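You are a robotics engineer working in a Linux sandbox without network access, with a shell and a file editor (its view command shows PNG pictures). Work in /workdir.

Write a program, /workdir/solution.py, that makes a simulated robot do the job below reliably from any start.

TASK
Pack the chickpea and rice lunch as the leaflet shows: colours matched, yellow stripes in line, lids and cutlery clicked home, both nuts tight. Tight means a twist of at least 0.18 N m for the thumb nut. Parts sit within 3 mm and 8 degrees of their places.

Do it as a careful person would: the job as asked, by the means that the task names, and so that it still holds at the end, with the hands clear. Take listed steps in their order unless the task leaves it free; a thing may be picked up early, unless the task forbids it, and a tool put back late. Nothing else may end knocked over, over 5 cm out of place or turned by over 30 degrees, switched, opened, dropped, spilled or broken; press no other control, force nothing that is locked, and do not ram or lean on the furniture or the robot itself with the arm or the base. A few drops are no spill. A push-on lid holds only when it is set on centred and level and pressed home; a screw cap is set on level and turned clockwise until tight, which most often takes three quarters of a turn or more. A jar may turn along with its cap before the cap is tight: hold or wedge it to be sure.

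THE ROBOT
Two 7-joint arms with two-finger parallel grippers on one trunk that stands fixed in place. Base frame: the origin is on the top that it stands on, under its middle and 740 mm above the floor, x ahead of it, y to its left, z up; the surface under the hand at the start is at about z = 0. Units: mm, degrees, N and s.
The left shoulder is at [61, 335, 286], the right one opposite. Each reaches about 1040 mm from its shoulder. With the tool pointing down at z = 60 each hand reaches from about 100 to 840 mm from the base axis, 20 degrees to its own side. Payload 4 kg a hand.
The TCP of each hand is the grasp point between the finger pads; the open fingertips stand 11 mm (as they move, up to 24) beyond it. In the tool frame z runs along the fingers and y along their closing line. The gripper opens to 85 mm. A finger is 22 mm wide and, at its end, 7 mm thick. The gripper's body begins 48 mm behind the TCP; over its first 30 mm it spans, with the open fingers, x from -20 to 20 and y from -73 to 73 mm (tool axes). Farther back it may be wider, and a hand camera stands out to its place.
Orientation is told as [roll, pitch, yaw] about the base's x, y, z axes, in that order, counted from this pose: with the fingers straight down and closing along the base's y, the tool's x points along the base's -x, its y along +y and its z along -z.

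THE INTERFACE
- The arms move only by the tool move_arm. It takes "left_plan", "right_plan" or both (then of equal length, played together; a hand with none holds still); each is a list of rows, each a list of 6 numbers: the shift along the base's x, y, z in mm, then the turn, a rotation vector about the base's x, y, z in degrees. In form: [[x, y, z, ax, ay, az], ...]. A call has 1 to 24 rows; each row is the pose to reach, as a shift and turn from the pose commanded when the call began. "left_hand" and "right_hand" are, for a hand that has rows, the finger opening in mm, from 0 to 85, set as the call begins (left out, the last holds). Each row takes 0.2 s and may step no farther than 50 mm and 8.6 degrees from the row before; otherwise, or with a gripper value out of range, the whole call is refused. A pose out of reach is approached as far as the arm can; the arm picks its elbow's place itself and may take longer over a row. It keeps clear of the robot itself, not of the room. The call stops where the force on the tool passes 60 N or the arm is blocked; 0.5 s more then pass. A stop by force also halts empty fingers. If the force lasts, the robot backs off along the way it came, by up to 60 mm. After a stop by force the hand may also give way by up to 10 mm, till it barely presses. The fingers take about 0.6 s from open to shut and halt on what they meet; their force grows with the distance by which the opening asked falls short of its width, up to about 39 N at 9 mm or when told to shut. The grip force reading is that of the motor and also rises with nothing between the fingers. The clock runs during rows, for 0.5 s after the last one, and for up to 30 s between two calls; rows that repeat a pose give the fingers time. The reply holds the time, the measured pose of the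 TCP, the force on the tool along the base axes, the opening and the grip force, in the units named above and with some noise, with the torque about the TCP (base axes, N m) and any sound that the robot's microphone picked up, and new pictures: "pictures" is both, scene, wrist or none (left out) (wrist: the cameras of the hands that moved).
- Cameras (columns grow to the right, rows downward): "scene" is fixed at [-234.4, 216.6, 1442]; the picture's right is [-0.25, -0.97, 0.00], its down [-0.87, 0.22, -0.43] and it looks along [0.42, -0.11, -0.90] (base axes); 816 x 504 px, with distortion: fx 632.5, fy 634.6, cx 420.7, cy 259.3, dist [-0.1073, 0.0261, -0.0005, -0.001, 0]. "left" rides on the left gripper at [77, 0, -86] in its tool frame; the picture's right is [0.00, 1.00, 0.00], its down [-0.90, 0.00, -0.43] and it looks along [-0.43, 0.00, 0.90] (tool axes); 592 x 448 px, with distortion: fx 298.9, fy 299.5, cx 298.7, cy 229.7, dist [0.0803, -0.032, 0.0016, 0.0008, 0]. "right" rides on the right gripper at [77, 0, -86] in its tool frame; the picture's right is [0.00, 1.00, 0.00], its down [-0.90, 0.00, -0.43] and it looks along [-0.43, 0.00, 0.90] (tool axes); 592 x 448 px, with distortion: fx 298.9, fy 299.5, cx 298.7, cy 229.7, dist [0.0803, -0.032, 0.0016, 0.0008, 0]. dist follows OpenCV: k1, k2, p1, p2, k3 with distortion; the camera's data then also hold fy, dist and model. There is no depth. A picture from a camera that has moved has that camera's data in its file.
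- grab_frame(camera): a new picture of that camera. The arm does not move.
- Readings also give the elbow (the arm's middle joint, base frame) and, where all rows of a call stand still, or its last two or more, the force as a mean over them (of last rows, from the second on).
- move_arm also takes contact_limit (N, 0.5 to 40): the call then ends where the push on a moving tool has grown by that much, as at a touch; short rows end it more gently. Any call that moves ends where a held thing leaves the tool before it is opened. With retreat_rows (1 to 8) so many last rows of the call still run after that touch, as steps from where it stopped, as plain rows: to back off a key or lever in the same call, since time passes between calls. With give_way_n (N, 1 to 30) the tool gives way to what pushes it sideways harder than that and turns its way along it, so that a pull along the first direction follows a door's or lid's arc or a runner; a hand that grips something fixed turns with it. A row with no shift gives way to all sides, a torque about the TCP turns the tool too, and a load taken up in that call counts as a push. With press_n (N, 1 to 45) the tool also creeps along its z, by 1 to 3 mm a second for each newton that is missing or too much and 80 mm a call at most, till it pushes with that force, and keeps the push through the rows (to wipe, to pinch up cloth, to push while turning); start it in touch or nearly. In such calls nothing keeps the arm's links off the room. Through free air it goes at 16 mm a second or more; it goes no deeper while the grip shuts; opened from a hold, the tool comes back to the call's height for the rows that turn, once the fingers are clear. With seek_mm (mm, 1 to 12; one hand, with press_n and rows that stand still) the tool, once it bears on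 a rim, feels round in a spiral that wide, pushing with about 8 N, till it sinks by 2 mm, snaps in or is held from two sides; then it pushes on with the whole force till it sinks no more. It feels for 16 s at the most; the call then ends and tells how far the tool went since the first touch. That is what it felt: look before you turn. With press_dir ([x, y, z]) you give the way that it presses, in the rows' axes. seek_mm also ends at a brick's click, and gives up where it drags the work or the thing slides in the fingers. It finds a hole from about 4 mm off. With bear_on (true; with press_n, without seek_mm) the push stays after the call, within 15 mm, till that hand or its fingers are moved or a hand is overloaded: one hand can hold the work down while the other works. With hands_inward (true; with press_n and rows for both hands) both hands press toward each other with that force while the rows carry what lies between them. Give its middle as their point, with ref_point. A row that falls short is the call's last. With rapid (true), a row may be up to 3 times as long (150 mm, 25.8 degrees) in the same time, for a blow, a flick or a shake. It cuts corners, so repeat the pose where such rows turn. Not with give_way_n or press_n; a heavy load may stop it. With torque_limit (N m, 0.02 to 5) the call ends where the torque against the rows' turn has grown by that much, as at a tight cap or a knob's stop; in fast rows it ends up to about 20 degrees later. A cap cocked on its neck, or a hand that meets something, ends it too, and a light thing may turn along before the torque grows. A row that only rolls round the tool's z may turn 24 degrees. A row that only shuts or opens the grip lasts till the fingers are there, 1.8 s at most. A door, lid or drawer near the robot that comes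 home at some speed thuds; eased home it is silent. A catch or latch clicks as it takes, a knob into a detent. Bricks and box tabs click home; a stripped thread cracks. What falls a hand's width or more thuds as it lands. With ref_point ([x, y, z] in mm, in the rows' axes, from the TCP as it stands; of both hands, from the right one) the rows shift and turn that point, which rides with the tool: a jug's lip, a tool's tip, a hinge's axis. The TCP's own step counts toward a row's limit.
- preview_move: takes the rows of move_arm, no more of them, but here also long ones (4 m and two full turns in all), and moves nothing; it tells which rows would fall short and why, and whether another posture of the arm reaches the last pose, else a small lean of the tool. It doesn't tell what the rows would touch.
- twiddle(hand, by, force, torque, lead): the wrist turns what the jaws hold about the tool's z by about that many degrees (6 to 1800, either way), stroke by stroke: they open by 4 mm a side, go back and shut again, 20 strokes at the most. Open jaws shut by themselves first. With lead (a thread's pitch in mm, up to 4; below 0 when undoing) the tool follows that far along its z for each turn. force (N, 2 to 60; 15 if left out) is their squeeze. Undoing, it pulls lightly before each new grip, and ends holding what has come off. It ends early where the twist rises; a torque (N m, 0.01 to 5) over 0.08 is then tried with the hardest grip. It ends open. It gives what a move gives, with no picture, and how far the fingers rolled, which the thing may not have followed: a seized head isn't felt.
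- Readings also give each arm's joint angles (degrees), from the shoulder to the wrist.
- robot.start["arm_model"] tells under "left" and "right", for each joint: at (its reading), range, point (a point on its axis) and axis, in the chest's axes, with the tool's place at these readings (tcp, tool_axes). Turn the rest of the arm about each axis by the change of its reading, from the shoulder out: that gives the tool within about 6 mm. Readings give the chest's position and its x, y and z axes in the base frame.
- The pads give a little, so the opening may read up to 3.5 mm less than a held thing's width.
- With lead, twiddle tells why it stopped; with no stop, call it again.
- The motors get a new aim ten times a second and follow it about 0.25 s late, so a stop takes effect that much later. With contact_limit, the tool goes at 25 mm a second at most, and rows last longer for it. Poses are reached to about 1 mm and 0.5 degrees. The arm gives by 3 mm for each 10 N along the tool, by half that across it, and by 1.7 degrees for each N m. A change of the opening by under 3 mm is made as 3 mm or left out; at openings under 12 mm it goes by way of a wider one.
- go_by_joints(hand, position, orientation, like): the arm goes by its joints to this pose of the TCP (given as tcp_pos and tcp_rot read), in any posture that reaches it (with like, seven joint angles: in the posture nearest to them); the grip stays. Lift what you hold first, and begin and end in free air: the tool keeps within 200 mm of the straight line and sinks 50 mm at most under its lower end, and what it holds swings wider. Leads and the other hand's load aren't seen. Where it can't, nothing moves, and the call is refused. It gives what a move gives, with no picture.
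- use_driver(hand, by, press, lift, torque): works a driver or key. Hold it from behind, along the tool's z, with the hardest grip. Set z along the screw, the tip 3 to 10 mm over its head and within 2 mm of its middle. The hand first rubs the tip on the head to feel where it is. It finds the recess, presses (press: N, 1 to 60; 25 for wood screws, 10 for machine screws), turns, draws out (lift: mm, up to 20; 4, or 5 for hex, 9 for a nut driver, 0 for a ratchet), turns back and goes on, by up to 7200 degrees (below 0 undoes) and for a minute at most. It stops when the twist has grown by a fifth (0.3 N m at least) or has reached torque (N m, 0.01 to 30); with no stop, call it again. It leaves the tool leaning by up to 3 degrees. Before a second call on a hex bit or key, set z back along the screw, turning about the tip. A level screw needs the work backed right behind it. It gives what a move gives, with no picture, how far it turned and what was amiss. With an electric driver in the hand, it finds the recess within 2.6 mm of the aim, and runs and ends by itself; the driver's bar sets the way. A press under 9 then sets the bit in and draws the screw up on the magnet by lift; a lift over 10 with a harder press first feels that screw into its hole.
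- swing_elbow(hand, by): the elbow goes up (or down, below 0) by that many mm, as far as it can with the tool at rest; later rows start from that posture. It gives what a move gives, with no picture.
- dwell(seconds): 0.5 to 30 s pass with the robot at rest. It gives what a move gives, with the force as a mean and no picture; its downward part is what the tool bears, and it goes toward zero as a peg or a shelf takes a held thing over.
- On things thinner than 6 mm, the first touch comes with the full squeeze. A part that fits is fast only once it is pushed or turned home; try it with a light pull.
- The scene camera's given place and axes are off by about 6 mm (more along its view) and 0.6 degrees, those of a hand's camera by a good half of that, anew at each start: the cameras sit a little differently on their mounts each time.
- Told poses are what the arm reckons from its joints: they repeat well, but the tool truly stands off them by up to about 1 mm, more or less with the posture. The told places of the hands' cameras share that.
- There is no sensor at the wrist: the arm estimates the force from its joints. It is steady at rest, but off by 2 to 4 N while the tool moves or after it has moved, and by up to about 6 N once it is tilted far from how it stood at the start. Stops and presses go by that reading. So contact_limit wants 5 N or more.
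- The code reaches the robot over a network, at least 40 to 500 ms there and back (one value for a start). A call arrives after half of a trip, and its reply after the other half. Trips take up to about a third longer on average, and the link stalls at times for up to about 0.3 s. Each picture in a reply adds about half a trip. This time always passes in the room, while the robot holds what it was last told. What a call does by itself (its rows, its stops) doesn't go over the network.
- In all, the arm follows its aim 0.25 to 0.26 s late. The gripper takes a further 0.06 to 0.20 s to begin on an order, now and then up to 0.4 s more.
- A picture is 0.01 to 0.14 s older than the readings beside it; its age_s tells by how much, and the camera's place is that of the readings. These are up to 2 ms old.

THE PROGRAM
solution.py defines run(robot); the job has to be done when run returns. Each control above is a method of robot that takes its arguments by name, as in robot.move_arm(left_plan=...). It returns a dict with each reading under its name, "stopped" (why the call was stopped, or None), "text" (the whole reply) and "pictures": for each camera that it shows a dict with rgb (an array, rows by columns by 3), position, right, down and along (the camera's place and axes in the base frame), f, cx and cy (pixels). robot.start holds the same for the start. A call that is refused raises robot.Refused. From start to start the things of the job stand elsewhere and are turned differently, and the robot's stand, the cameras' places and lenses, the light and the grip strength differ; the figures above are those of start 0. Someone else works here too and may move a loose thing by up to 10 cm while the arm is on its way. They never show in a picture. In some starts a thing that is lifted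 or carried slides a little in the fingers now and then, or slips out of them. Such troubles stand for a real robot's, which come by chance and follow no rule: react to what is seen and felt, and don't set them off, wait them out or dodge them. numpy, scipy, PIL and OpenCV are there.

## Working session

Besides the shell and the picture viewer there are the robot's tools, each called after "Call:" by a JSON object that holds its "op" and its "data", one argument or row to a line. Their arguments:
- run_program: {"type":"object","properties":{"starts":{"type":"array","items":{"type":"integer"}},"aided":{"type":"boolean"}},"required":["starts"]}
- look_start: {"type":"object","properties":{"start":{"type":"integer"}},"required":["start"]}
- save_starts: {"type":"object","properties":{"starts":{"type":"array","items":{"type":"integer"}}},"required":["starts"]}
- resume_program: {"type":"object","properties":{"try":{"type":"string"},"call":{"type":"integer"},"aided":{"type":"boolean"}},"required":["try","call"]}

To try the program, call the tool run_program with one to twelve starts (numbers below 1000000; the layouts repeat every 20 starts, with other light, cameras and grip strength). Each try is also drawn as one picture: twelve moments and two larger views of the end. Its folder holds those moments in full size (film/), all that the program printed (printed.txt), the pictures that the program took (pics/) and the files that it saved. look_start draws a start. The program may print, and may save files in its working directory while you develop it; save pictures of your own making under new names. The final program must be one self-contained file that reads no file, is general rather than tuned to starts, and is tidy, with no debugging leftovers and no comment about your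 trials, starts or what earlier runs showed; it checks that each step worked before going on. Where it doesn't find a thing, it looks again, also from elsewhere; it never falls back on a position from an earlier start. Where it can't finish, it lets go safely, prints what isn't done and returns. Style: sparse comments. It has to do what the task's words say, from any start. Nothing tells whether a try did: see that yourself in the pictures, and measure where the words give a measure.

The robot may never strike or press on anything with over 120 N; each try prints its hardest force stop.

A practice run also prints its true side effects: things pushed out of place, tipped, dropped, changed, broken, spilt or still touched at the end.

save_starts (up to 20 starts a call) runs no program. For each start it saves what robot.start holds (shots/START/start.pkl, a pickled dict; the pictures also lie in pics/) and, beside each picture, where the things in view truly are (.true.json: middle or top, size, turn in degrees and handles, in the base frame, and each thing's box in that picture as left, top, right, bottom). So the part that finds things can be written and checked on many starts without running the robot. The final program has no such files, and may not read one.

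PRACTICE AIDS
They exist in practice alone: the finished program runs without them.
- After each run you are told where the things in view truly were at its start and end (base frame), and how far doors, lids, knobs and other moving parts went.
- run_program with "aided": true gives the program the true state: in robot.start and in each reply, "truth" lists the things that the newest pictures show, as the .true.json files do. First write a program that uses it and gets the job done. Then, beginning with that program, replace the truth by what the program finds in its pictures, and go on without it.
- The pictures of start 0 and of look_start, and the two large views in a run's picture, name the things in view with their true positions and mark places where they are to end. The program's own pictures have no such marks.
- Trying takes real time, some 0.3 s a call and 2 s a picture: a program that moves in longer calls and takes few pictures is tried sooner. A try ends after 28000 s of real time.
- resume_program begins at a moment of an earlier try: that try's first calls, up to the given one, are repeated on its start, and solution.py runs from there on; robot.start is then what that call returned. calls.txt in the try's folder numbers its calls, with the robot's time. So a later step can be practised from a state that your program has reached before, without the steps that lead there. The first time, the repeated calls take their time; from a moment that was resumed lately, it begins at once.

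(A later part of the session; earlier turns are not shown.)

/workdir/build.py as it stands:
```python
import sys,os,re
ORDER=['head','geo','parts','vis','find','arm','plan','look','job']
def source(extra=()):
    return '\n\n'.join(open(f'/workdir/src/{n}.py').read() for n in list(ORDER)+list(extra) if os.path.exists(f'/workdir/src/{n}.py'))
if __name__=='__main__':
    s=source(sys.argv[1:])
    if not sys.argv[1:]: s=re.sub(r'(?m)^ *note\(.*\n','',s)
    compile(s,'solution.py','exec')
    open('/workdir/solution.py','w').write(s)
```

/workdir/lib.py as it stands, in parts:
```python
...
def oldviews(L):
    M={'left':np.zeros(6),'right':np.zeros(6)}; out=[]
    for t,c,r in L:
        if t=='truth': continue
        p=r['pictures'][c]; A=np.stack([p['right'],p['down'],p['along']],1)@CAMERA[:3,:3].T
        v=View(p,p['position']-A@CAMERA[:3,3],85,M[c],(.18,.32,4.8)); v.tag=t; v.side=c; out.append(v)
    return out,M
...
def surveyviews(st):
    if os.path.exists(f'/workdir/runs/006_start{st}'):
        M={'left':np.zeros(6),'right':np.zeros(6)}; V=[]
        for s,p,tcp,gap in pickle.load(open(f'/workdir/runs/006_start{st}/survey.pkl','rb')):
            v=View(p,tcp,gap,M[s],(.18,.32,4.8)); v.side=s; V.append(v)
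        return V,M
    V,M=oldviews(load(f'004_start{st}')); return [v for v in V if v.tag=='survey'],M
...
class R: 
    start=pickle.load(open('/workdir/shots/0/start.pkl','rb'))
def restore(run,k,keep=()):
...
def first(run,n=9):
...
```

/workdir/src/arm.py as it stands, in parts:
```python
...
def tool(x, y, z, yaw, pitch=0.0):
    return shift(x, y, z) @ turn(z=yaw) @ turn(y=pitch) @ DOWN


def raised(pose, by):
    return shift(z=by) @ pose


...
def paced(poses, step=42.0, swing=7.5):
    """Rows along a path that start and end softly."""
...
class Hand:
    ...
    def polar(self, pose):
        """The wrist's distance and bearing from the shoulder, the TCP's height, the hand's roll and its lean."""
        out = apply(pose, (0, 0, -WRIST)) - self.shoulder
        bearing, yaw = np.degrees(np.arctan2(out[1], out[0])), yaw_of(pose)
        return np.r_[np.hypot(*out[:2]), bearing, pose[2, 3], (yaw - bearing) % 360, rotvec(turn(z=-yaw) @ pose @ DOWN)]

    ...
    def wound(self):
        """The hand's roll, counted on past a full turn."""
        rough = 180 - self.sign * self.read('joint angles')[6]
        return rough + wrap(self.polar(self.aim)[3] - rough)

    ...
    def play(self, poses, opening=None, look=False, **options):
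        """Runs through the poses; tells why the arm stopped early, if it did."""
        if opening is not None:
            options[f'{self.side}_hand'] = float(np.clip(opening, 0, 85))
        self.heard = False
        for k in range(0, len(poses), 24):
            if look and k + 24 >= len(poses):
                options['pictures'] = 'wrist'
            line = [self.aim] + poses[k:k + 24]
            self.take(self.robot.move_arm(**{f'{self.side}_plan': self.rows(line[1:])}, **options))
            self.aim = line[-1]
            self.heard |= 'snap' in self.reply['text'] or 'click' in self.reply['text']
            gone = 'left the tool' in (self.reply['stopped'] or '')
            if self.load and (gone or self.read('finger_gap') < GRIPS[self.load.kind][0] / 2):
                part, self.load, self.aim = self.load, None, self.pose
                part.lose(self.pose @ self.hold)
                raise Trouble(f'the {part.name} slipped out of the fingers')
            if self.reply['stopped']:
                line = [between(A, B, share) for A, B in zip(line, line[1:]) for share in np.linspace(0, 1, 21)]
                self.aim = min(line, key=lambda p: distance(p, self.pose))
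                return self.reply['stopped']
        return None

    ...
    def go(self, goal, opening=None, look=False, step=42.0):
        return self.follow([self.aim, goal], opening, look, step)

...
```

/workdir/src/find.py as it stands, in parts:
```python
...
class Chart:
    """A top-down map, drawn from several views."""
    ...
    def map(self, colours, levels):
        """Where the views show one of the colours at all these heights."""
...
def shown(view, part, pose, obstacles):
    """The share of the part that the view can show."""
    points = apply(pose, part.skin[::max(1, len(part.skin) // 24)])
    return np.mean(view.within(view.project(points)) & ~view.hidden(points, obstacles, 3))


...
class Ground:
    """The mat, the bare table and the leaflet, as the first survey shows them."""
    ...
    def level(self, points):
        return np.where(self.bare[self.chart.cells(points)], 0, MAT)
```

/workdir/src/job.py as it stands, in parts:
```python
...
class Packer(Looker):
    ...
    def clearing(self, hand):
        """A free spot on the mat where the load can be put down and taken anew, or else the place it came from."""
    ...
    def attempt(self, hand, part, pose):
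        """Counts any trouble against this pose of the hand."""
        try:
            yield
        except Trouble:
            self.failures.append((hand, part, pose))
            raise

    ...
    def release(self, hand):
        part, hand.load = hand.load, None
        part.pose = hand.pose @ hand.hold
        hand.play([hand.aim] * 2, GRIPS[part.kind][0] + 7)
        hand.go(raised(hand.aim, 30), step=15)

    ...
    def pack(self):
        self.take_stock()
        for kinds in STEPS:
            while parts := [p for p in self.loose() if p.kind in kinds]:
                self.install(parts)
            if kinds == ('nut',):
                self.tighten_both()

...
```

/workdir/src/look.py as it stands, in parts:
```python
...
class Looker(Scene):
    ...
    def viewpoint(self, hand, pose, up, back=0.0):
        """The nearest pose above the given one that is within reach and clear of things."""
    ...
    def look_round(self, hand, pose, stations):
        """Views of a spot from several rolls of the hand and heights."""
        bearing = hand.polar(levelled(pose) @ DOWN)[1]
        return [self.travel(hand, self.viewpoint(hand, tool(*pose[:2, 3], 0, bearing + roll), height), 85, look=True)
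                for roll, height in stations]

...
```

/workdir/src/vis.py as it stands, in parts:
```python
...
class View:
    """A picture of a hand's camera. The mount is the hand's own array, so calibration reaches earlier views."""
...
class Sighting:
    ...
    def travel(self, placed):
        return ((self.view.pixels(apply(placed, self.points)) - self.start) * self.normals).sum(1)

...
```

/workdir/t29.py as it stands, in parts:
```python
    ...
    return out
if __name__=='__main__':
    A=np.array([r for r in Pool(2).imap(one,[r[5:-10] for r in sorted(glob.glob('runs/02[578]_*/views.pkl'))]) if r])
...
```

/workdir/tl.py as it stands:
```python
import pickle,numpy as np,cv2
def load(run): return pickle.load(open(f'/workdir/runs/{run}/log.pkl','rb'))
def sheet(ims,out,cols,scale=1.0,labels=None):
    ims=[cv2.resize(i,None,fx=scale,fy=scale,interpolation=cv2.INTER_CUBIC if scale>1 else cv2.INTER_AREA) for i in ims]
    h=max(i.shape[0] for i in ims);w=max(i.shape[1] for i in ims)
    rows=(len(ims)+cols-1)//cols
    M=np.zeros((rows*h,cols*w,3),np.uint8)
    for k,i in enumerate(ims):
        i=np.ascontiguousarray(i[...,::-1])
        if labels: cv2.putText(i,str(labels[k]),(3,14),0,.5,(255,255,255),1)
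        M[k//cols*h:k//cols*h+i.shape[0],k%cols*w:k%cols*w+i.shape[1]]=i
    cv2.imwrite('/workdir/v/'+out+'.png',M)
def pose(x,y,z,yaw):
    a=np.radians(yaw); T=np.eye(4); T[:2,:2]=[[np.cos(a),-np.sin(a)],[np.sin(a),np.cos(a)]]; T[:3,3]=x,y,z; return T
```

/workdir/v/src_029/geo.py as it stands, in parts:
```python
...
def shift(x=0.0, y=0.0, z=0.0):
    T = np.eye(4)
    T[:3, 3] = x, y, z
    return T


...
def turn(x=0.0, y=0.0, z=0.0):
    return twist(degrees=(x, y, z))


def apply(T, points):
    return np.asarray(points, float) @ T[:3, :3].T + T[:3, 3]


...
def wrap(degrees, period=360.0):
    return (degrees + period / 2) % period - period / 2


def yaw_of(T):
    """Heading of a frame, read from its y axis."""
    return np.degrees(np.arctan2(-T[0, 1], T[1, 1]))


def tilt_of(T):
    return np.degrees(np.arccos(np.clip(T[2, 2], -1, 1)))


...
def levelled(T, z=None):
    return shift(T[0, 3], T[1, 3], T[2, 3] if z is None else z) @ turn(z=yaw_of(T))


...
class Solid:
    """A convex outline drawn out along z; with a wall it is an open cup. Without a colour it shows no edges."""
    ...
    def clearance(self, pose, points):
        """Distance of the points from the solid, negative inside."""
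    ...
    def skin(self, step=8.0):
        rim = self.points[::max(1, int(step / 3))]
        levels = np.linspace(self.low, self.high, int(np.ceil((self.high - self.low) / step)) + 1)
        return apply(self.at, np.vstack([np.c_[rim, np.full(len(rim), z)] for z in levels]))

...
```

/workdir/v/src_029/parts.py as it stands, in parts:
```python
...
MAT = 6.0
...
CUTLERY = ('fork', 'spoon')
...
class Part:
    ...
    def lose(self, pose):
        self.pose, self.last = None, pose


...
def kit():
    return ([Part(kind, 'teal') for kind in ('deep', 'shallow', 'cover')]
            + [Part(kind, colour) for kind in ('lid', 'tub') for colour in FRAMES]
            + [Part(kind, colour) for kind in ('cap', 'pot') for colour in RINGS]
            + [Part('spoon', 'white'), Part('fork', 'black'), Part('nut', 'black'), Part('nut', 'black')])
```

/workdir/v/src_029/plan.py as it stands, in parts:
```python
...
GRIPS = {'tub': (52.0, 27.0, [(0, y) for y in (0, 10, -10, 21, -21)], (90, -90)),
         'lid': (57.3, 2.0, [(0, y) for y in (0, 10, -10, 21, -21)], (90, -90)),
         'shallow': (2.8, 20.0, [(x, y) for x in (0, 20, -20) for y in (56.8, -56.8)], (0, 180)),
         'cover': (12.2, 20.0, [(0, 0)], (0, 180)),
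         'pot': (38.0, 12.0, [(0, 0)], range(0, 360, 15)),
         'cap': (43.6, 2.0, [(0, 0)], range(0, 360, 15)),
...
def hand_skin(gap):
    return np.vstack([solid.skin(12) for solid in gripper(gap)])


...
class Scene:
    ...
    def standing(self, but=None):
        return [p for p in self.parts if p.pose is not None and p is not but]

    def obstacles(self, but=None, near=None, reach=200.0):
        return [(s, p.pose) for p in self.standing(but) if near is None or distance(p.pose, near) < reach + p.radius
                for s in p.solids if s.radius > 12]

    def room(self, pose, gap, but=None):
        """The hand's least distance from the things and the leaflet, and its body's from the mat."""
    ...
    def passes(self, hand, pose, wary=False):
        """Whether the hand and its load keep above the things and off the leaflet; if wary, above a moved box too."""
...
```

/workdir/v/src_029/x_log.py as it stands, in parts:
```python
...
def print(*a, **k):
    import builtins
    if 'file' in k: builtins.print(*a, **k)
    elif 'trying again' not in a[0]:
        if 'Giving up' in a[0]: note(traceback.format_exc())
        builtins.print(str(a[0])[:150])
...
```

```bash
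cd /workdir; sed -n 33,46p lib.py; cat > t30.py <<'E'
from lib import *
import json
im=np.full((900,1500,3),255,np.uint8)
rows={}
stand=[]
for st in range(20):
    F=pickle.load(open(f'v/found{st}.pkl','rb'))
    deep=F[0][1]; yaw=wrap(yaw_of(deep)+90,180)
    frame=shift(*deep[:2,3])@turn(z=yaw)
    stand.append((st,*np.round(deep[:2,3]),round(yaw,1),round(yaw_of(deep))))
    for n,p in F: rows.setdefault(n,[]).append((inv(frame)@p))
print(stand)
for n,P in rows.items():
    xy=np.array([p[:2,3] for p in P]); t=[tilt_of(p) for p in P]
    print(f'{n:11s} x {xy[:,0].min():5.0f} {np.median(xy[:,0]):5.0f} {xy[:,0].max():5.0f}  y {xy[:,1].min():5.0f} {np.median(xy[:,1]):5.0f} {xy[:,1].max():5.0f} tilt {max(t):.0f}')
cols={'red':(0,0,220),'white':(150,150,150),'orange':(0,140,255),'blue':(220,0,0),'yellow':(0,210,210),'green':(0,160,0),'teal':(150,150,0),'black':(0,0,0)}
K=kit()
for part in K:
    for p in rows[part.name]:
        if part.kind in('deep','shallow','cover') or 1:
            h=cv2.convexHull(np.int32(np.c_[750-1.2*apply(p,part.skin)[:,1]+50, 250-1.2*apply(p,part.skin)[:,0]]))
            cv2.polylines(im,[h],True,cols[part.colour],1)
cv2.imwrite('v/a.png',im[:750])
E
python3 t30.py
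```

```text
import json,glob
def surveyviews(st):
    if os.path.exists(f'/workdir/runs/006_start{st}'):
        M={'left':np.zeros(6),'right':np.zeros(6)}; V=[]
        for s,p,tcp,gap in pickle.load(open(f'/workdir/runs/006_start{st}/survey.pkl','rb')):
            v=View(p,tcp,gap,M[s],(.18,.32,4.8)); v.side=s; V.append(v)
        return V,M
    V,M=oldviews(load(f'004_start{st}')); return [v for v in V if v.tag=='survey'],M
TN={'deep lunch tier':'deep','shallow lunch tier':'shallow','lunch box cover':'cover','rice tub':'white tub','chickpea tub':'red tub','rice tub lid':'white lid','chickpea tub lid':'red lid','cilantro pot':'green pot','lemon pot':'yellow pot','yogurt pot':'blue pot','chili pot':'orange pot','lunch spoon':'spoon','lunch fork':'fork','thumb nut':'nut',**{f'{c} pot cap':f'{c} cap' for c in RINGS}}
def truth(st):
    T={}
    for f in glob.glob(f'/workdir/shots/{st%20}/pics/*.true.json'):
        for t in json.load(open(f))['things']: T[TN.get(t['name'],t['name'])]=t
    return T
[(0, np.float64(475.0), np.float64(64.0), np.float64(0.1), -90), (1, np.float64(473.0), np.float64(158.0), np.float64(0.1), -90), (2, np.float64(475.0), np.float64(162.0), np.float64(-0.4), -90), (3, np.float64(472.0), np.float64(158.0), np.float64(0.0), -90), (4, np.float64(468.0), np.float64(155.0), np.float64(1.1), -89), (5, np.float64(479.0), np.float64(156.0), np.float64(-0.0), -90), (6, np.float64(418.0), np.float64(218.0), np.float64(-0.5), -91), (7, np.float64(474.0), np.float64(159.0), np.float64(-0.4), -90), (8, np.float64(474.0), np.float64(194.0), np.float64(-0.2), -90), (9, np.float64(468.0), np.float64(155.0), np.float64(0.2), -90), (10, np.float64(471.0), np.float64(159.0), np.float64(-0.9), 89), (11, np.float64(424.0), np.float64(115.0), np.float64(0.1), -90),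 (12, np.float64(475.0), np.float64(156.0), np.float64(-0.3), -90), (13, np.float64(478.0), np.float64(155.0), np.float64(-0.3), -90), (14, np.float64(473.0), np.float64(161.0), np.float64(-0.5), -90), (15, np.float64(476.0), np.float64(59.0), np.float64(-0.5), -90), (16, np.float64(476.0), np.float64(115.0), np.float64(-0.1), -90), (17, np.float64(464.0), np.float64(177.0), np.float64(1.5), -88), (18, np.float64(469.0), np.float64(159.0), np.float64(-0.1), -90), (19, np.float64(466.0), np.float64(105.0), np.float64(0.0), -90)]
deep        x    -0     0     0  y    -0     0     0 tilt 0
shallow     x     0    46    83  y   233   286   349 tilt 0
cover       x   -28     4    13  y  -409  -301  -247 tilt 0
white lid   x  -299  -169  -129  y   -75   125   338 tilt 11
red lid     x  -294  -169  -126  y    85   213   322 tilt 10
white tub   x  -240  -188   -73  y   384   433   511 tilt 8
red tub     x  -300  -188    63  y    61   299   399 tilt 10
orange cap  x  -292  -214   -99  y  -457  -254   -91 tilt 16
blue cap    x  -297  -220   -84  y  -456  -218    26 tilt 11
yellow cap  x  -295  -259   -14  y  -464  -409   -93 tilt 15
green cap   x  -294  -249  -103  y  -493  -203    -4 tilt 15
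orange pot  x  -293  -227     7  y  -490  -229    61 tilt 16
blue pot    x  -303  -139   -59  y  -479  -392  -224 tilt 19
yellow pot  x  -267  -133   -53  y  -459  -138   110 tilt 19
green pot   x  -292  -142   -74  y  -472  -307   -86 tilt 19
spoon       x  -294  -253  -153  y  -222   -20    85 tilt 17
fork        x  -286  -157    98  y  -175   -20   221 tilt 12
nut         x  -293  -137   100  y  -327    60   274 tilt 33
```

View /workdir/v/a.png

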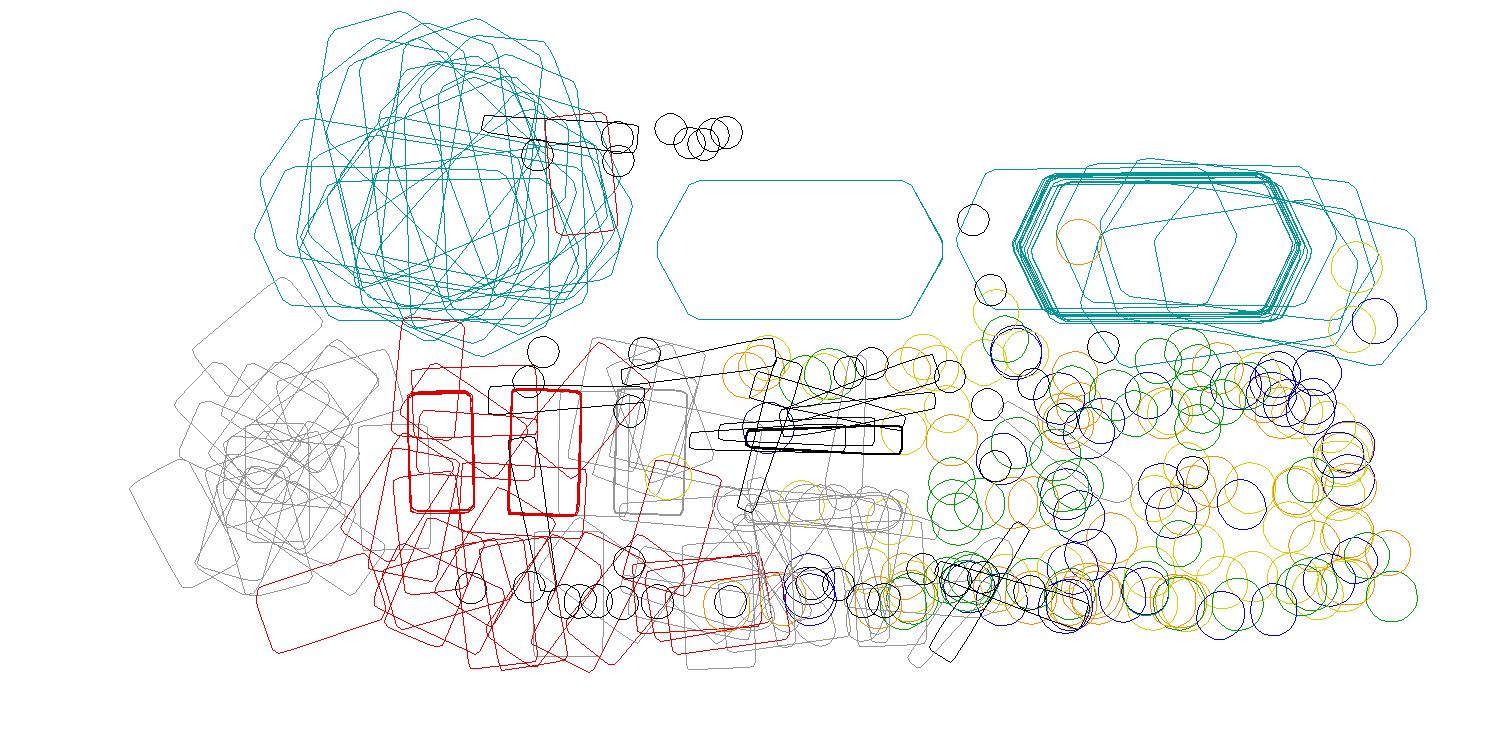

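```bash
cd /workdir; cat > t31.py <<'E'
from lib import *
from scipy.spatial import cKDTree
K=kit()
gaps=[]; 
for st in range(20):
    F=pickle.load(open(f'v/found{st}.pkl','rb'))
    pts=[apply(p,k.skin)[:,:2] for k,(n,p) in zip(K,F)]
    g=sorted((round(cKDTree(pts[i]).query(pts[j])[0].min()),K[i].name,K[j].name) for i in range(19) for j in range(i))
    V,M=surveyviews(st); G=Ground(Chart(V)); deep=F[0][1]
    x,y=G.chart.x[G.mat],G.chart.y[G.mat]
    L=G.leaflet[0][0]
    print(st,g[:4],'mat',np.round([np.percentile(x,.3)-deep[0,3],np.percentile(y,.2)-deep[1,3],np.percentile(y,99.8)-deep[1,3]]),'leaf',np.round([L.outline[0,0]-deep[0,3],-L.high-deep[1,3],-L.low-deep[1,3]]))
E
python3 t31.py | sed "s/'//g"
```

```text
0 [(18, nut, deep), (19, green pot, cover), (22, orange pot, deep), (29, spoon, yellow pot)] mat [-283. -104.  430.] leaf [  93. -440.  -18.]
1 [(16, blue cap, white lid), (21, fork, green cap), (30, green cap, deep), (32, blue pot, yellow cap)] mat [-283. -430.  438.] leaf [  91. -426.   -4.]
2 [(16, fork, deep), (16, red lid, white lid), (17, nut, deep), (19, red tub, white lid)] mat [-283. -438.  436.] leaf [  89. -434.  -10.]
3 [(13, yellow pot, deep), (17, red tub, red lid), (28, fork, white lid), (30, red lid, white lid)] mat [-282. -436.  434.] leaf [  96. -434.   -6.]
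4 [(20, nut, green pot), (25, nut, deep), (30, fork, spoon), (32, orange pot, orange cap)] mat [-290. -439.  441.] leaf [  90. -431.   -5.]
5 [(24, nut, green pot), (27, fork, yellow pot), (31, red lid, white lid), (34, red tub, white tub)] mat [-285. -430.  438.] leaf [  89. -428.   -2.]
6 [(20, blue pot, orange pot), (20, fork, orange cap), (25, orange pot, green cap), (26, spoon, blue cap)] mat [-284. -436.  440.] leaf [  94. -434.   -0.]
7 [(24, spoon, orange pot), (27, red tub, white lid), (38, yellow pot, blue pot), (40, nut, spoon)] mat [-282. -435.  437.] leaf [  94. -433.   -3.]
8 [(19, nut, deep), (25, green cap, orange cap), (28, green pot, blue pot), (32, spoon, yellow cap)] mat [-282. -436.  434.] leaf [  96. -434.   -4.]
9 [(18, red tub, white lid), (24, nut, deep), (30, fork, spoon), (31, spoon, green cap)] mat [-282. -427.  435.] leaf [  96. -425.    1.]
10 [(12, cover, deep), (14, blue cap, cover), (18, red lid, white lid), (31, fork, spoon)] mat [-283. -383.  489.] leaf [  97. -385.   35.]
11 [(25, white lid, deep), (26, red lid, white lid), (29, nut, cover), (29, red tub, red lid)] mat [-284. -443.  437.] leaf [  92. -449.  -19.]
12 [(20, green pot, cover), (24, green pot, yellow pot), (24, orange pot, deep), (24, red lid, white lid)] mat [-285. -428.  438.] leaf [  97. -428.   -2.]
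13 [(19, nut, red lid), (23, orange pot, cover), (25, fork, white lid), (27, yellow cap, cover)] mat [-288. -437.  437.] leaf [  88. -427.   -7.]
14 [(22, spoon, white lid), (27, nut, white lid), (28, nut, red lid), (28, red tub, red lid)] mat [-283. -437.  437.] leaf [  97. -437.   -3.]
15 [(24, white tub, shallow), (25, green pot, cover), (27, red lid, white lid), (29, nut, blue cap)] mat [-282. -433.  439.] leaf [  92. -437.  -15.]
16 [(24, green cap, deep), (25, spoon, orange cap), (27, nut, deep), (27, nut, white lid)] mat [-284. -447.  435.] leaf [  90. -447.  -21.]
17 [(30, red lid, white lid), (30, red tub, red lid), (33, nut, green cap), (36, yellow pot, green cap)] mat [-288. -435.  439.] leaf [ 102. -421.    7.]
18 [(15, nut, cover), (17, yellow pot, deep), (22, nut, green pot), (22, spoon, green cap)] mat [-281. -431.  435.] leaf [  97. -431.   -3.]
19 [(31, yellow pot, orange cap), (32, nut, fork), (34, orange pot, yellow cap), (35, nut, deep)] mat [-282. -435.  433.] leaf [  98. -437.   -7.]
```

```bash
cd /workdir; cat > synth.py <<'E'
from lib import *
import lib, sys
from scipy.spatial import cKDTree
from multiprocessing import Pool
OBS={}
for st in range(20):
    F=pickle.load(open(f'v/found{st}.pkl','rb')); deep=F[0][1]
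    frame=shift(*deep[:2,3])@turn(z=wrap(yaw_of(deep)+90,180))
    for k,(n,p) in zip(kit(),F): OBS.setdefault(k.name if k.kind in('tub','lid') else k.kind,[]).append(inv(frame)@p)
def rest(part,pose,level):
    pts=np.vstack([apply(s.at,np.c_[s.points*f,np.full(len(s.points),s.low)]) for s in part.solids if not s.hole for f in (1,.8,.6,.4,.2)])
    c=np.r_[0,0,part.height/2]
    if len(set(level(apply(pose,pts))))==1: return levelled(pose,level(apply(pose,pts))[0])
    best=None
    for ax in ('x','y'):
        for a in sorted(np.arange(-24,24.1,1),key=abs):
            P=shift(*pose[:2,3])@turn(**{ax:a})@turn(z=yaw_of(pose)); w=apply(P,pts); P[2,3]=(level(w)-w[:,2]).max()
            h=apply(P,c)[2]
            if best is None or h<best[0]-1e-6: best=(h,P)
    return best[1]
def layout(seed,X=None):
    r=np.random.default_rng(seed)
    X=X or r.choice([423,473,473,473]); Y=r.choice([60,110,160,160,160,210]); D=shift(X+r.normal(0,3),Y+r.normal(0,8))
    G=Ground.__new__(Ground); G.chart=c=Chart([]); dx,dy=D[:2,3]
    foot,left,right=dx+93,dy-5,dy-433
    G.leaflet=[(Solid([(foot,0),(foot+200,0),(foot+200,290),(foot+90,290)],-left,-right,at=turn(x=90)),np.eye(4))]
    G.behind=(c.x>foot)&(c.y<left+.5*(c.x-foot))
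    on=(c.x>dx-284)&(c.x<dx+190)&(abs(c.y-dy)<436); G.bare=~on; G.mat=on&~G.behind
    K=kit(); P=[shift(dx,dy,MAT)@turn(z=-90+180*(r.random()<.15)+r.normal(0,.7))]; pts=[apply(P[0],K[0].skin)[:,:2]]
    for k in K[1:]:
        O=OBS[k.name if k.kind in('tub','lid') else k.kind]; xy=np.array([o[:2,3] for o in O])
        for t in range(2000):
            o=O[r.integers(len(O))]; q=np.clip(o[:2,3]+r.normal(0,12+t/20,2),xy.min(0)-8,xy.max(0)+8)
            yaw=yaw_of(o)+r.normal(0,10)+180*r.integers(2) if k.kind=='cover' or r.random()<.3 else r.uniform(0,360)
            p=D@shift(*q,MAT)@turn(z=yaw); w=apply(p,k.skin)[:,:2]
            if (w[:,0]>foot-5)[w[:,1]<left+5].any() or min(np.hypot(*(w-(60,s*332)).T).min() for s in(1,-1))<62: continue
            T=cKDTree(w); hull=cv2.convexHull(np.float32(w))
            if all(T.query(a)[0].min()>13 and cv2.pointPolygonTest(hull,tuple(map(float,a.mean(0))),0)<0 and cv2.pointPolygonTest(cv2.convexHull(np.float32(a)),tuple(map(float,w.mean(0))),0)<0 for a in pts): break
        else: return layout(seed+100000,X)
        P.append(rest(k,p,G.level)); pts.append(w)
    return G,P
class R:
    start=pickle.load(open('shots/0/start.pkl','rb'))
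    class Refused(Exception): pass
class FakeHand(Hand):
    gap=85
    def read(s,n):
        if n=='joint angles': return [0]*7
        if n=='finger_gap': return GRIPS[s.load.kind][0] if s.load else s.gap
        return super().read(n)
    def wound(s): return s.polar(s.aim)[3]
    def raise_elbow(s): pass
    def reaches(s,path):
        s.job.paths.append((s.side,path)); return True
    def play(s,poses,opening=None,look=False,**o):
        if opening is not None: s.gap=opening
        s.aim=s.pose=poses[-1]; s.heard=False
    def follow(s,path,opening=None,look=False,step=42.):
        if opening is not None: s.gap=opening
        J=s.job
        for p in paced(path,step)[::2]:
            d=J.room(p,s.read('finger_gap'),s.load or J.target)
            if d<1: J.log.append(f'HIT {J.target.name} {d:.0f} {np.round(p[:3,3]).astype(int)}'); break
        s.aim=s.pose=path[-1]
        if look: return s.view()
    def view(s):
        s.seen=copy.copy(VIEW); s.seen.tool=s.pose; s.seen.gap=int(s.read('finger_gap')); s.seen.load=[]; return s.seen
VIEW=View(R.start['pictures']['left'],(0,0,0),85,np.zeros(6),np.zeros(3))
class Dry(Packer):
    def __init__(s,seed,X=None):
        super().__init__(R); s.hands=[FakeHand(R,'left'),FakeHand(R,'right')]; s.log=[]; s.paths=[]; s.target=s.deep
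        for h in s.hands: h.job=s; h.aim=h.pose=h.park
        s.ground,P=layout(seed,X); s.fixtures+=s.ground.leaflet
        for p,q in zip(s.parts,P): p.pose=q
        s.first=P
    def take_stock(s):
        for hand,part in ((s.hands[1],s.cover),(s.hands[0],s.deep)): s.look_round(hand,part.pose,((320,196),(230,136),(140,196),(50,136)))
    def inspect(s,hand,part,grip):
        s.target=part
        for up,back in ((110,45),(60,-10)):
            v=s.travel(hand,s.viewpoint(hand,part.pose@grip,up,back),85,look=True)
        sh=shown(v,part,part.pose,s.obstacles(part,part.pose))
        if sh<.3: s.log.append(f'unseen {part.name} {sh:.2f}')
    def grasp(s,hand,part,grip,skew):
        width,pose=GRIPS[part.kind][0],part.pose@skew@grip
        s.travel(hand,raised(pose,60),width+14); hand.go(raised(pose,25)); hand.play([pose]); hand.reaches([raised(pose,60),pose])
        hand.load,hand.hold=part,inv(grip); part.lose(part.pose)
        s.set_aside=tilt_of(part.last if part.kind=='nut' else skew)>1; hand.play([raised(pose,25)])
    def put_down(s,hand):
        s.log.append(f'down {hand.load.name}'); part=hand.load; pose=s.clearing(hand)@inv(hand.hold)
        with s.attempt(hand,part,pose): s.travel(hand,raised(pose,60)); hand.play([pose])
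        s.release(hand); part.pose=levelled(part.pose,MAT)
    def check_hold(s,h,v): return True
    def measure_box(s,v): return True
    def measure_seat(s,*a): pass
    def lower(s,hand,seat): hand.play([seat.pose@inv(hand.hold)])
    def press(s,h): return True
    def run_down(s,hand,seat):
        nut=hand.load; hand.load,nut.pose=None,seat.pose; s.packed.append(nut); hand.play([raised(hand.aim,40)])
    def tighten_both(s): pass
    def check_seat(s,hand,part,seat):
        part.pose=seat.pose; s.travel(hand,s.viewpoint(hand,tool(*seat.pose[:3,3],yaw_of(hand.aim)),100,0),85); s.packed.append(part)
    def make_room(s,part):
        s.log.append(f'ROOM {part.name}{np.round(part.pose[:2,3]).astype(int)}t{tilt_of(part.pose):.0f}'); super().make_room(part)
    def locate(s,part): part.pose=part.last
    def report(s,t): s.log.append('T:'+str(t))
def one(a):
    t0=time.time(); J=Dry(*a)
    try: J.pack(); ok='ok'
    except Trouble as t: ok='FAIL '+str(t)
    L=[l for k,l in enumerate(J.log) if l not in J.log[:k]]
    return a[0],ok,np.round(J.first[0][:2,3]).astype(int),len(J.log),L,time.time()-t0
if __name__=='__main__':
    a,b=map(int,sys.argv[1:3]); X=int(sys.argv[3]) if len(sys.argv)>3 else None
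    for seed,ok,d,n,L,t in Pool(2).imap(one,[(k,X) for k in range(a,b)]): print(seed,ok,d,n,f'{t:.0f}s','; '.join(L)[:400],flush=True)
E
OMP_NUM_THREADS=1 OPENBLAS_NUM_THREADS=1 timeout 570 python3 synth.py 0 16
```

```text
0 ok [473 165] 2 33s down nut; HIT nut -4 [375   9  82]
1 ok [475 163] 1 33s down nut
2 ok [471 107] 0 31s 
3 ok [465  63] 2 46s down nut
4 ok [472 223] 0 30s 
5 ok [469 158] 1 36s down red tub
6 ok [478 140] 1 32s down nut
7 ok [474 158] 1 42s down nut
8 ok [469  99] 3 54s HIT red tub -8 [189 343 224]; down nut
9 ok [474 197] 1 35s down nut
10 ok [471 204] 2 48s down nut
11 ok [427  70] 0 36s 
12 ok [476 116] 1 36s down nut
13 ok [464 218] 1 38s down nut
14 ok [420 147] 5 36s down red tub; HIT red tub -0 [417 343  97]; down white lid; T:there is no room to look from; down nut
15 ok [475 149] 1 36s down nut
```

```bash
cd /workdir; python3 - <<'E'
s=open('synth.py').read()
s=s.replace("""            if d<1: J.log.append(f'HIT {J.target.name} {d:.0f} {np.round(p[:3,3]).astype(int)}'); break
""","""            if d<1:
                import inspect
                sk=apply(p,hand_skin(round(s.read('finger_gap')))); fx=[k for k,(so,at) in enumerate(J.fixtures) if so.clearance(at,sk).min()<1]
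                who=min((q for q in J.standing(s.load or J.target)),key=lambda q:min(so.clearance(q.pose,sk).min() for so in q.solids)).name
                ph=[f.function for f in inspect.stack()[1:4]]
                J.log.append(f'HIT {J.target.name}/{fx or who} {ph} {s.side} {d:.0f} {np.round(p[:3,3]).astype(int)} y{yaw_of(p):.0f} t{180-tilt_of(p):.0f}'); break
""")
open('synth.py','w').write(s)
E
export OMP_NUM_THREADS=1 OPENBLAS_NUM_THREADS=1; python3 - <<'E'
from synth import *
for r in Pool(2).imap(one,[(k,None) for k in (0,8,14)]): print(r)
E
nohup python3 synth.py 16 216 > v/synth1.txt 2>&1 &
```

```text
(0, 'ok', array([473, 165]), 2, ['down nut', "HIT nut/cover ['travel', 'inspect', 'fetch'] right -4 [375   9  82] y-60 t40"], 37.00396013259888)
(8, 'ok', array([469,  99]), 3, ["HIT red tub/[1] ['travel', 'grasp', 'fetch'] right -8 [189 343 224] y-22 t15", 'down nut'], 62.08805227279663)
(14, 'ok', array([420, 147]), 5, ['down red tub', "HIT red tub/deep ['travel', 'inspect', 'fetch'] left -0 [417 343  97] y150 t40", 'down white lid', 'T:there is no room to look from', 'down nut'], 40.37977981567383)
```

```bash
cd /workdir; cat > t32.py <<'E'
from synth import *
import synth
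seed=int(sys.argv[1]); J=Dry(seed)
f0=FakeHand.follow
def follow(s,path,opening=None,look=False,step=42.):
    n=len(J.log); r=f0(s,path,opening,look,step)
    if len(J.log)>n:
        print(J.log[-1]); g=s.read('finger_gap')
        for p in path[:40]: print(np.round(p[:3,3]),round(yaw_of(p)),round(180-tilt_of(p)),'room %.0f'%J.room(p,g,s.load or J.target),J.passes(s,p),np.round(s.polar(p)[:4]))
        print('target',np.round(J.target.pose[:3,3]) if J.target.pose is not None else None); sys.exit()
    return r
FakeHand.follow=follow
J.pack()
E
export OMP_NUM_THREADS=1 OPENBLAS_NUM_THREADS=1; for s in 0 8 14; do python3 t32.py $s | tail -22; done
```

```text
HIT nut/cover ['follow', 'travel', 'inspect'] right -4 [375   9  82] y-60 t40
[375.   9.  64.] -60 40 room -4 False [559.  68.  64. 232.]
[375.   9. 184.] -60 40 room 50 True [559.  68. 184. 232.]
[349.  -6. 184.] -69 37 room 50 True [550.  66. 184. 225.]
[324. -15. 159.] -78 34 room 50 True [540.  65. 159. 217.]
[303. -18. 143.] -88 31 room 50 True [530.  64. 143. 209.]
[285. -17. 143.] -97 28 room 50 True [520.  62. 143. 201.]
[272. -12. 143.] -106 25 room 50 True [511.  61. 143. 193.]
[264.  -5. 143.] -115 22 room 50 True [501.  60. 143. 185.]
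[262.   3. 143.] -125 18 room 50 True [491.  58. 143. 177.]
[265.  10. 143.] -134 15 room 50 True [482.  57. 143. 169.]
[273.  16. 143.] -143 12 room 50 True [472.  56. 143. 161.]
[285.  18. 143.] -152 9 room 50 True [462.  55. 143. 153.]
[300.  17. 143.] -162 6 room 50 True [452.  53. 143. 145.]
[317.  11. 143.] -171 3 room 50 True [443.  52. 143. 137.]
[335.   0. 143.] 180 0 room 50 True [433.  51. 143. 129.]
[335.   0. 143.] 180 0 room 50 True [433.  51. 143. 129.]
target [380.   0.   6.]
HIT red tub/[1] ['follow', 'travel', 'grasp'] right -8 [189 343 224] y-22 t15
[176. 330. 273.] -22 15 room 11 True [652.  73. 273. 264.]
[174. 326. 282.] -22 15 room 20 True [648.  73. 282. 264.]
[177. 325. 282.] -22 15 room 21 True [648.  73. 282. 265.]
[182. 330. 270.] -22 15 room 10 True [653.  73. 270. 265.]
[184. 329. 270.] -22 15 room 10 True [653.  73. 270. 265.]
[200. 378. 114.] -22 15 room 22 True [705.  73. 114. 265.]
target [178. 389.   5.]
HIT red tub/deep ['follow', 'travel', 'inspect'] left -0 [417 343  97] y150 t40
[417. 343.  79.] 150 40 room -0 False [536. -10.  79. 160.]
[417. 343. 139.] 150 40 room 27 True [536. -10. 139. 160.]
[411. 353. 151.] 150 37 room 45 True [517.  -8. 151. 158.]
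[406. 362. 151.] 150 34 room 50 True [498.  -7. 151. 157.]
[401. 370. 151.] 150 31 room 50 True [479.  -5. 151. 155.]
[396. 376. 151.] 150 28 room 50 True [461.  -4. 151. 154.]
[390. 381. 151.] 150 25 room 50 True [442.  -2. 151. 152.]
[385. 385. 151.] 150 22 room 50 True [423.  -1. 151. 151.]
[380. 388. 151.] 150 18 room 50 True [404.   1. 151. 149.]
[375. 390. 151.] 150 15 room 50 True [385.   2. 151. 148.]
[369. 391. 151.] 150 12 room 50 True [366.   4. 151. 146.]
[364. 390. 151.] 150 9 room 50 True [347.   5. 151. 145.]
[359. 389. 151.] 150 6 room 50 True [329.   7. 151. 143.]
[353. 386. 164.] 150 3 room 50 True [310.   8. 164. 142.]
[348. 383. 164.] 150 0 room 50 True [291.   9. 164. 141.]
[348. 383. 164.] 150 0 room 50 True [291.   9. 164. 141.]
target [405. 350.   6.]
```

```bash
sleep 575; cd /workdir; wc -l v/synth1.txt
```

```text
31 v/synth1.txt
```

```bash
sleep 575; cd /workdir; wc -l v/synth1.txt; grep -E "FAIL|HIT|ROOM|T:|unseen" v/synth1.txt | cut -c1-330
```

```text
61 v/synth1.txt
27 ok [425 168] 2 40s down nut; HIT nut/[1] ['travel', 'put_down', 'deliver'] right 1 [111 293 371] y131 t33
28 ok [473 208] 2 43s T:there is no room to look from; down nut
30 ok [425 102] 2 34s down nut; HIT nut/[2] ['travel', 'travel', 'inspect'] right -1 [591 102 301] y-15 t26
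37 FAIL the red tub could not be packed [422 149] 17 5s ROOM red tub[137 451]t8; down red lid
41 ok [474 210] 4 47s down nut; T:there is no room to look from; HIT nut/[2] ['travel', 'travel', 'inspect'] right 1 [658 159 316] y-140 t33
46 ok [477 208] 2 39s T:there is no room to look from; down nut
49 FAIL the fork could not be packed [427 162] 18 54s down nut; ROOM fork[321 122]t0
53 ok [471  67] 1 32s T:there is no room to look from
57 ok [424 172] 5 43s down nut; T:there is no room to look from; HIT nut/[1] ['travel', 'grasp', 'fetch'] right -3 [136 356 352] y-38 t30; HIT nut/cover ['go', 'release', 'put_down'] right -1 [425 370  44] y-135 t30
72 FAIL the fork could not be packed [473 215] 16 32s ROOM fork[362 155]t0
74 FAIL the fork could not be packed [424 216] 17 45s down nut; ROOM fork[321 177]t0
```

```bash
cd /workdir; cat > t33.py <<'E'
from synth import *
from scipy.spatial import cKDTree
out={}
for st in range(20):
    F=pickle.load(open(f'v/found{st}.pkl','rb')); K=kit(); deep=F[0][1]
    W=apply(deep,K[0].solids[0].skin(4))[:,:2]; T=cKDTree(W)
    for k,(n,p) in zip(K[3:],F[3:]):
        g=T.query(apply(p,k.skin)[:,:2])[0].min(); c=T.query(apply(p,(-23*(k.kind in CUTLERY),0,0))[:2])[0]
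        if k.period and g<75: out.setdefault(k.kind,[]).append((st,round(g),round(c),round(abs(wrap(yaw_of(p)-yaw_of(deep)+90*(k.period==180),180)))))
        d=np.hypot(*(p[:2,3]-(61,335)))
        d2=np.hypot(*(p[:2,3]-(61,-335)))
        if min(d,d2)<165: out.setdefault('shoulder',[]).append((st,k.name,round(min(d,d2)),*np.round(p[:2,3]).astype(int).tolist()))
for k,v in out.items(): print(k,'(layout, gap, grip spot to wall, angle to wall)' if k!='shoulder' else '',v)
E
python3 t33.py; grep -E "FAIL" v/synth1.txt | cut -c1-200; wc -l v/synth1.txt
```

```text
shoulder  [(0, 'red lid', 159, 219, 318), (0, 'yellow cap', 160, 181, -230), (0, 'nut', 159, 183, 233), (1, 'nut', 136, 184, 277), (2, 'white lid', 131, 191, 356), (2, 'blue cap', 148, 198, -277), (3, 'red tub', 126, 182, 370), (3, 'yellow cap', 140, 186, -273), (4, 'white lid', 132, 190, 310), (5, 'blue pot', 155, 183, -240), (5, 'nut', 132, 192, 350), (6, 'blue cap', 147, 144, 213), (6, 'green pot', 128, 159, -252), (7, 'red lid', 133, 182, 392), (7, 'yellow cap', 161, 198, -249), (8, 'red lid', 165, 181, 448), (8, 'orange pot', 163, 219, -295), (9, 'red tub', 123, 178, 299), (10, 'nut', 121, 180, 311), (11, 'yellow cap', 163, 174, -218), (11, 'green cap', 86, 141, -304), (11, 'spoon', 154, 133, 200), (12, 'red tub', 163, 175, 218), (12, 'yellow cap', 138, 193, -294), (12, 'nut', 165, 194, 432), (13, 'white lid', 165, 183, 224), (14, 'white lid', 152, 188, 251), (14, 'green cap', 149, 192, -263), (14, 'nut', 126, 186, 346), (15, 'yellow cap', 138, 178, -261), (15, 'orange pot', 146, 196, -391), (16, 'red tub', 152, 190, 415), (17, 'nut', 131, 177, 395), (18, 'red lid', 115, 176, 335), (18, 'blue pot', 151, 209, -303), (19, 'green cap', 128, 177, -388)]
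tub (layout, gap, grip spot to wall, angle to wall) [(0, 59, 90, 84)]
fork (layout, gap, grip spot to wall, angle to wall) [(0, 71, 105, 2), (2, 16, 46, 10), (7, 44, 76, 14), (8, 34, 67, 18), (13, 31, 119, 74), (15, 53, 139, 6), (17, 63, 73, 9)]
lid (layout, gap, grip spot to wall, angle to wall) [(3, 61, 116, 88), (4, 64, 117, 50), (5, 61, 117, 88), (6, 61, 117, 88), (7, 40, 97, 78), (9, 61, 116, 88), (11, 25, 77, 76), (15, 28, 83, 70), (16, 61, 117, 88), (17, 61, 116, 88), (18, 47, 99, 70), (19, 74, 105, 12)]
spoon (layout, gap, grip spot to wall, angle to wall) [(15, 29, 72, 84)]
37 FAIL the red tub could not be packed [422 149] 17 5s ROOM red tub[137 451]t8; down red lid
49 FAIL the fork could not be packed [427 162] 18 54s down nut; ROOM fork[321 122]t0
72 FAIL the fork could not be packed [473 215] 16 32s ROOM fork[362 155]t0
74 FAIL the fork could not be packed [424 216] 17 45s down nut; ROOM fork[321 177]t0
64 v/synth1.txt
```

```bash
cd /workdir; grep -h -A7 "===== fork" runs/030_start102/log.txt | cut -c1-150; grep -h "^box" runs/030_start102/log.txt | tail -1; cat > t34.py <<'E'
from synth import *
def plot(J,name):
    im=np.full((520,1150,3),255,np.uint8); px=lambda w:np.int32(np.c_[700-.9*w[:,1],620-.9*w[:,0]-40])
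    cols={'red':(0,0,220),'white':(150,150,150),'orange':(0,140,255),'blue':(220,0,0),'yellow':(0,210,210),'green':(0,160,0),'teal':(150,150,0),'black':(0,0,0)}
    for k,p in zip(J.parts,J.first):
        for s in k.solids[:2]: cv2.polylines(im,[px(apply(p@s.at,np.c_[s.outline,0*s.outline[:,0]]))],True,cols[k.colour],1)
    for y in (332,-332): cv2.circle(im,tuple(px(np.array([[60,y]]))[0].tolist()),47,(90,90,90),2)
    cv2.putText(im,name,(10,30),0,1,(0,0,0),2); return im[:,:]
ims=[plot(Dry(int(s)),s) for s in sys.argv[1:]]
while len(ims)%2: ims.append(0*ims[0]+255)
cv2.imwrite('v/a.png',cv2.resize(np.vstack([np.hstack(ims[k:k+2]) for k in range(0,len(ims),2)]),None,fx=.75,fy=.75,interpolation=cv2.INTER_AREA))
E
python3 t34.py 37 49 72 74
```

```text
===== fork 3.85 left [-23.0 0.0 28.3 y180.0 t0.0] 0.00 True
  view 180 call 773 left [361.0 312.2 142.2 y98.5 t12.1] (-0.09 -0.07 -0.16) [-5, 9, -13, 137, 14, 24, 61]
  view 181 call 775 left [371.4 257.8 176.1 y98.5 t11.9] (-0.06 0.10 -0.23) [3, 7, -17, 129, 14, 35, 50]
measure fork [377.7 245.3 7.5 y-80.7 t2.0] 0.81 [377.8 245.5 6.0 y-80.7 t0.0] 0.81 True
  view 182 call 782 left [374.1 268.8 32.8 y-80.7 t0.1] (0.08 0.57 0.52) [14, 32, 4, 130, -8, 18, -102]
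before [0.3 0.4 -0.0 y0.1 t0.0] 0.65 False 0.77
grip fork 14.00 32.60 [-1.2, 1.6, -1.7]
  view 183 call 783 left [374.3 268.8 33.0 y-80.7 t0.1] (0.28 0.57 0.72) [14, 32, 4, 130, -8, 18, -102]
box [475.7 160.9 6.0 y-90.4 t0.0] [-0.2 0.1 -0.0 y-0.0 t0.0] 0.71
```

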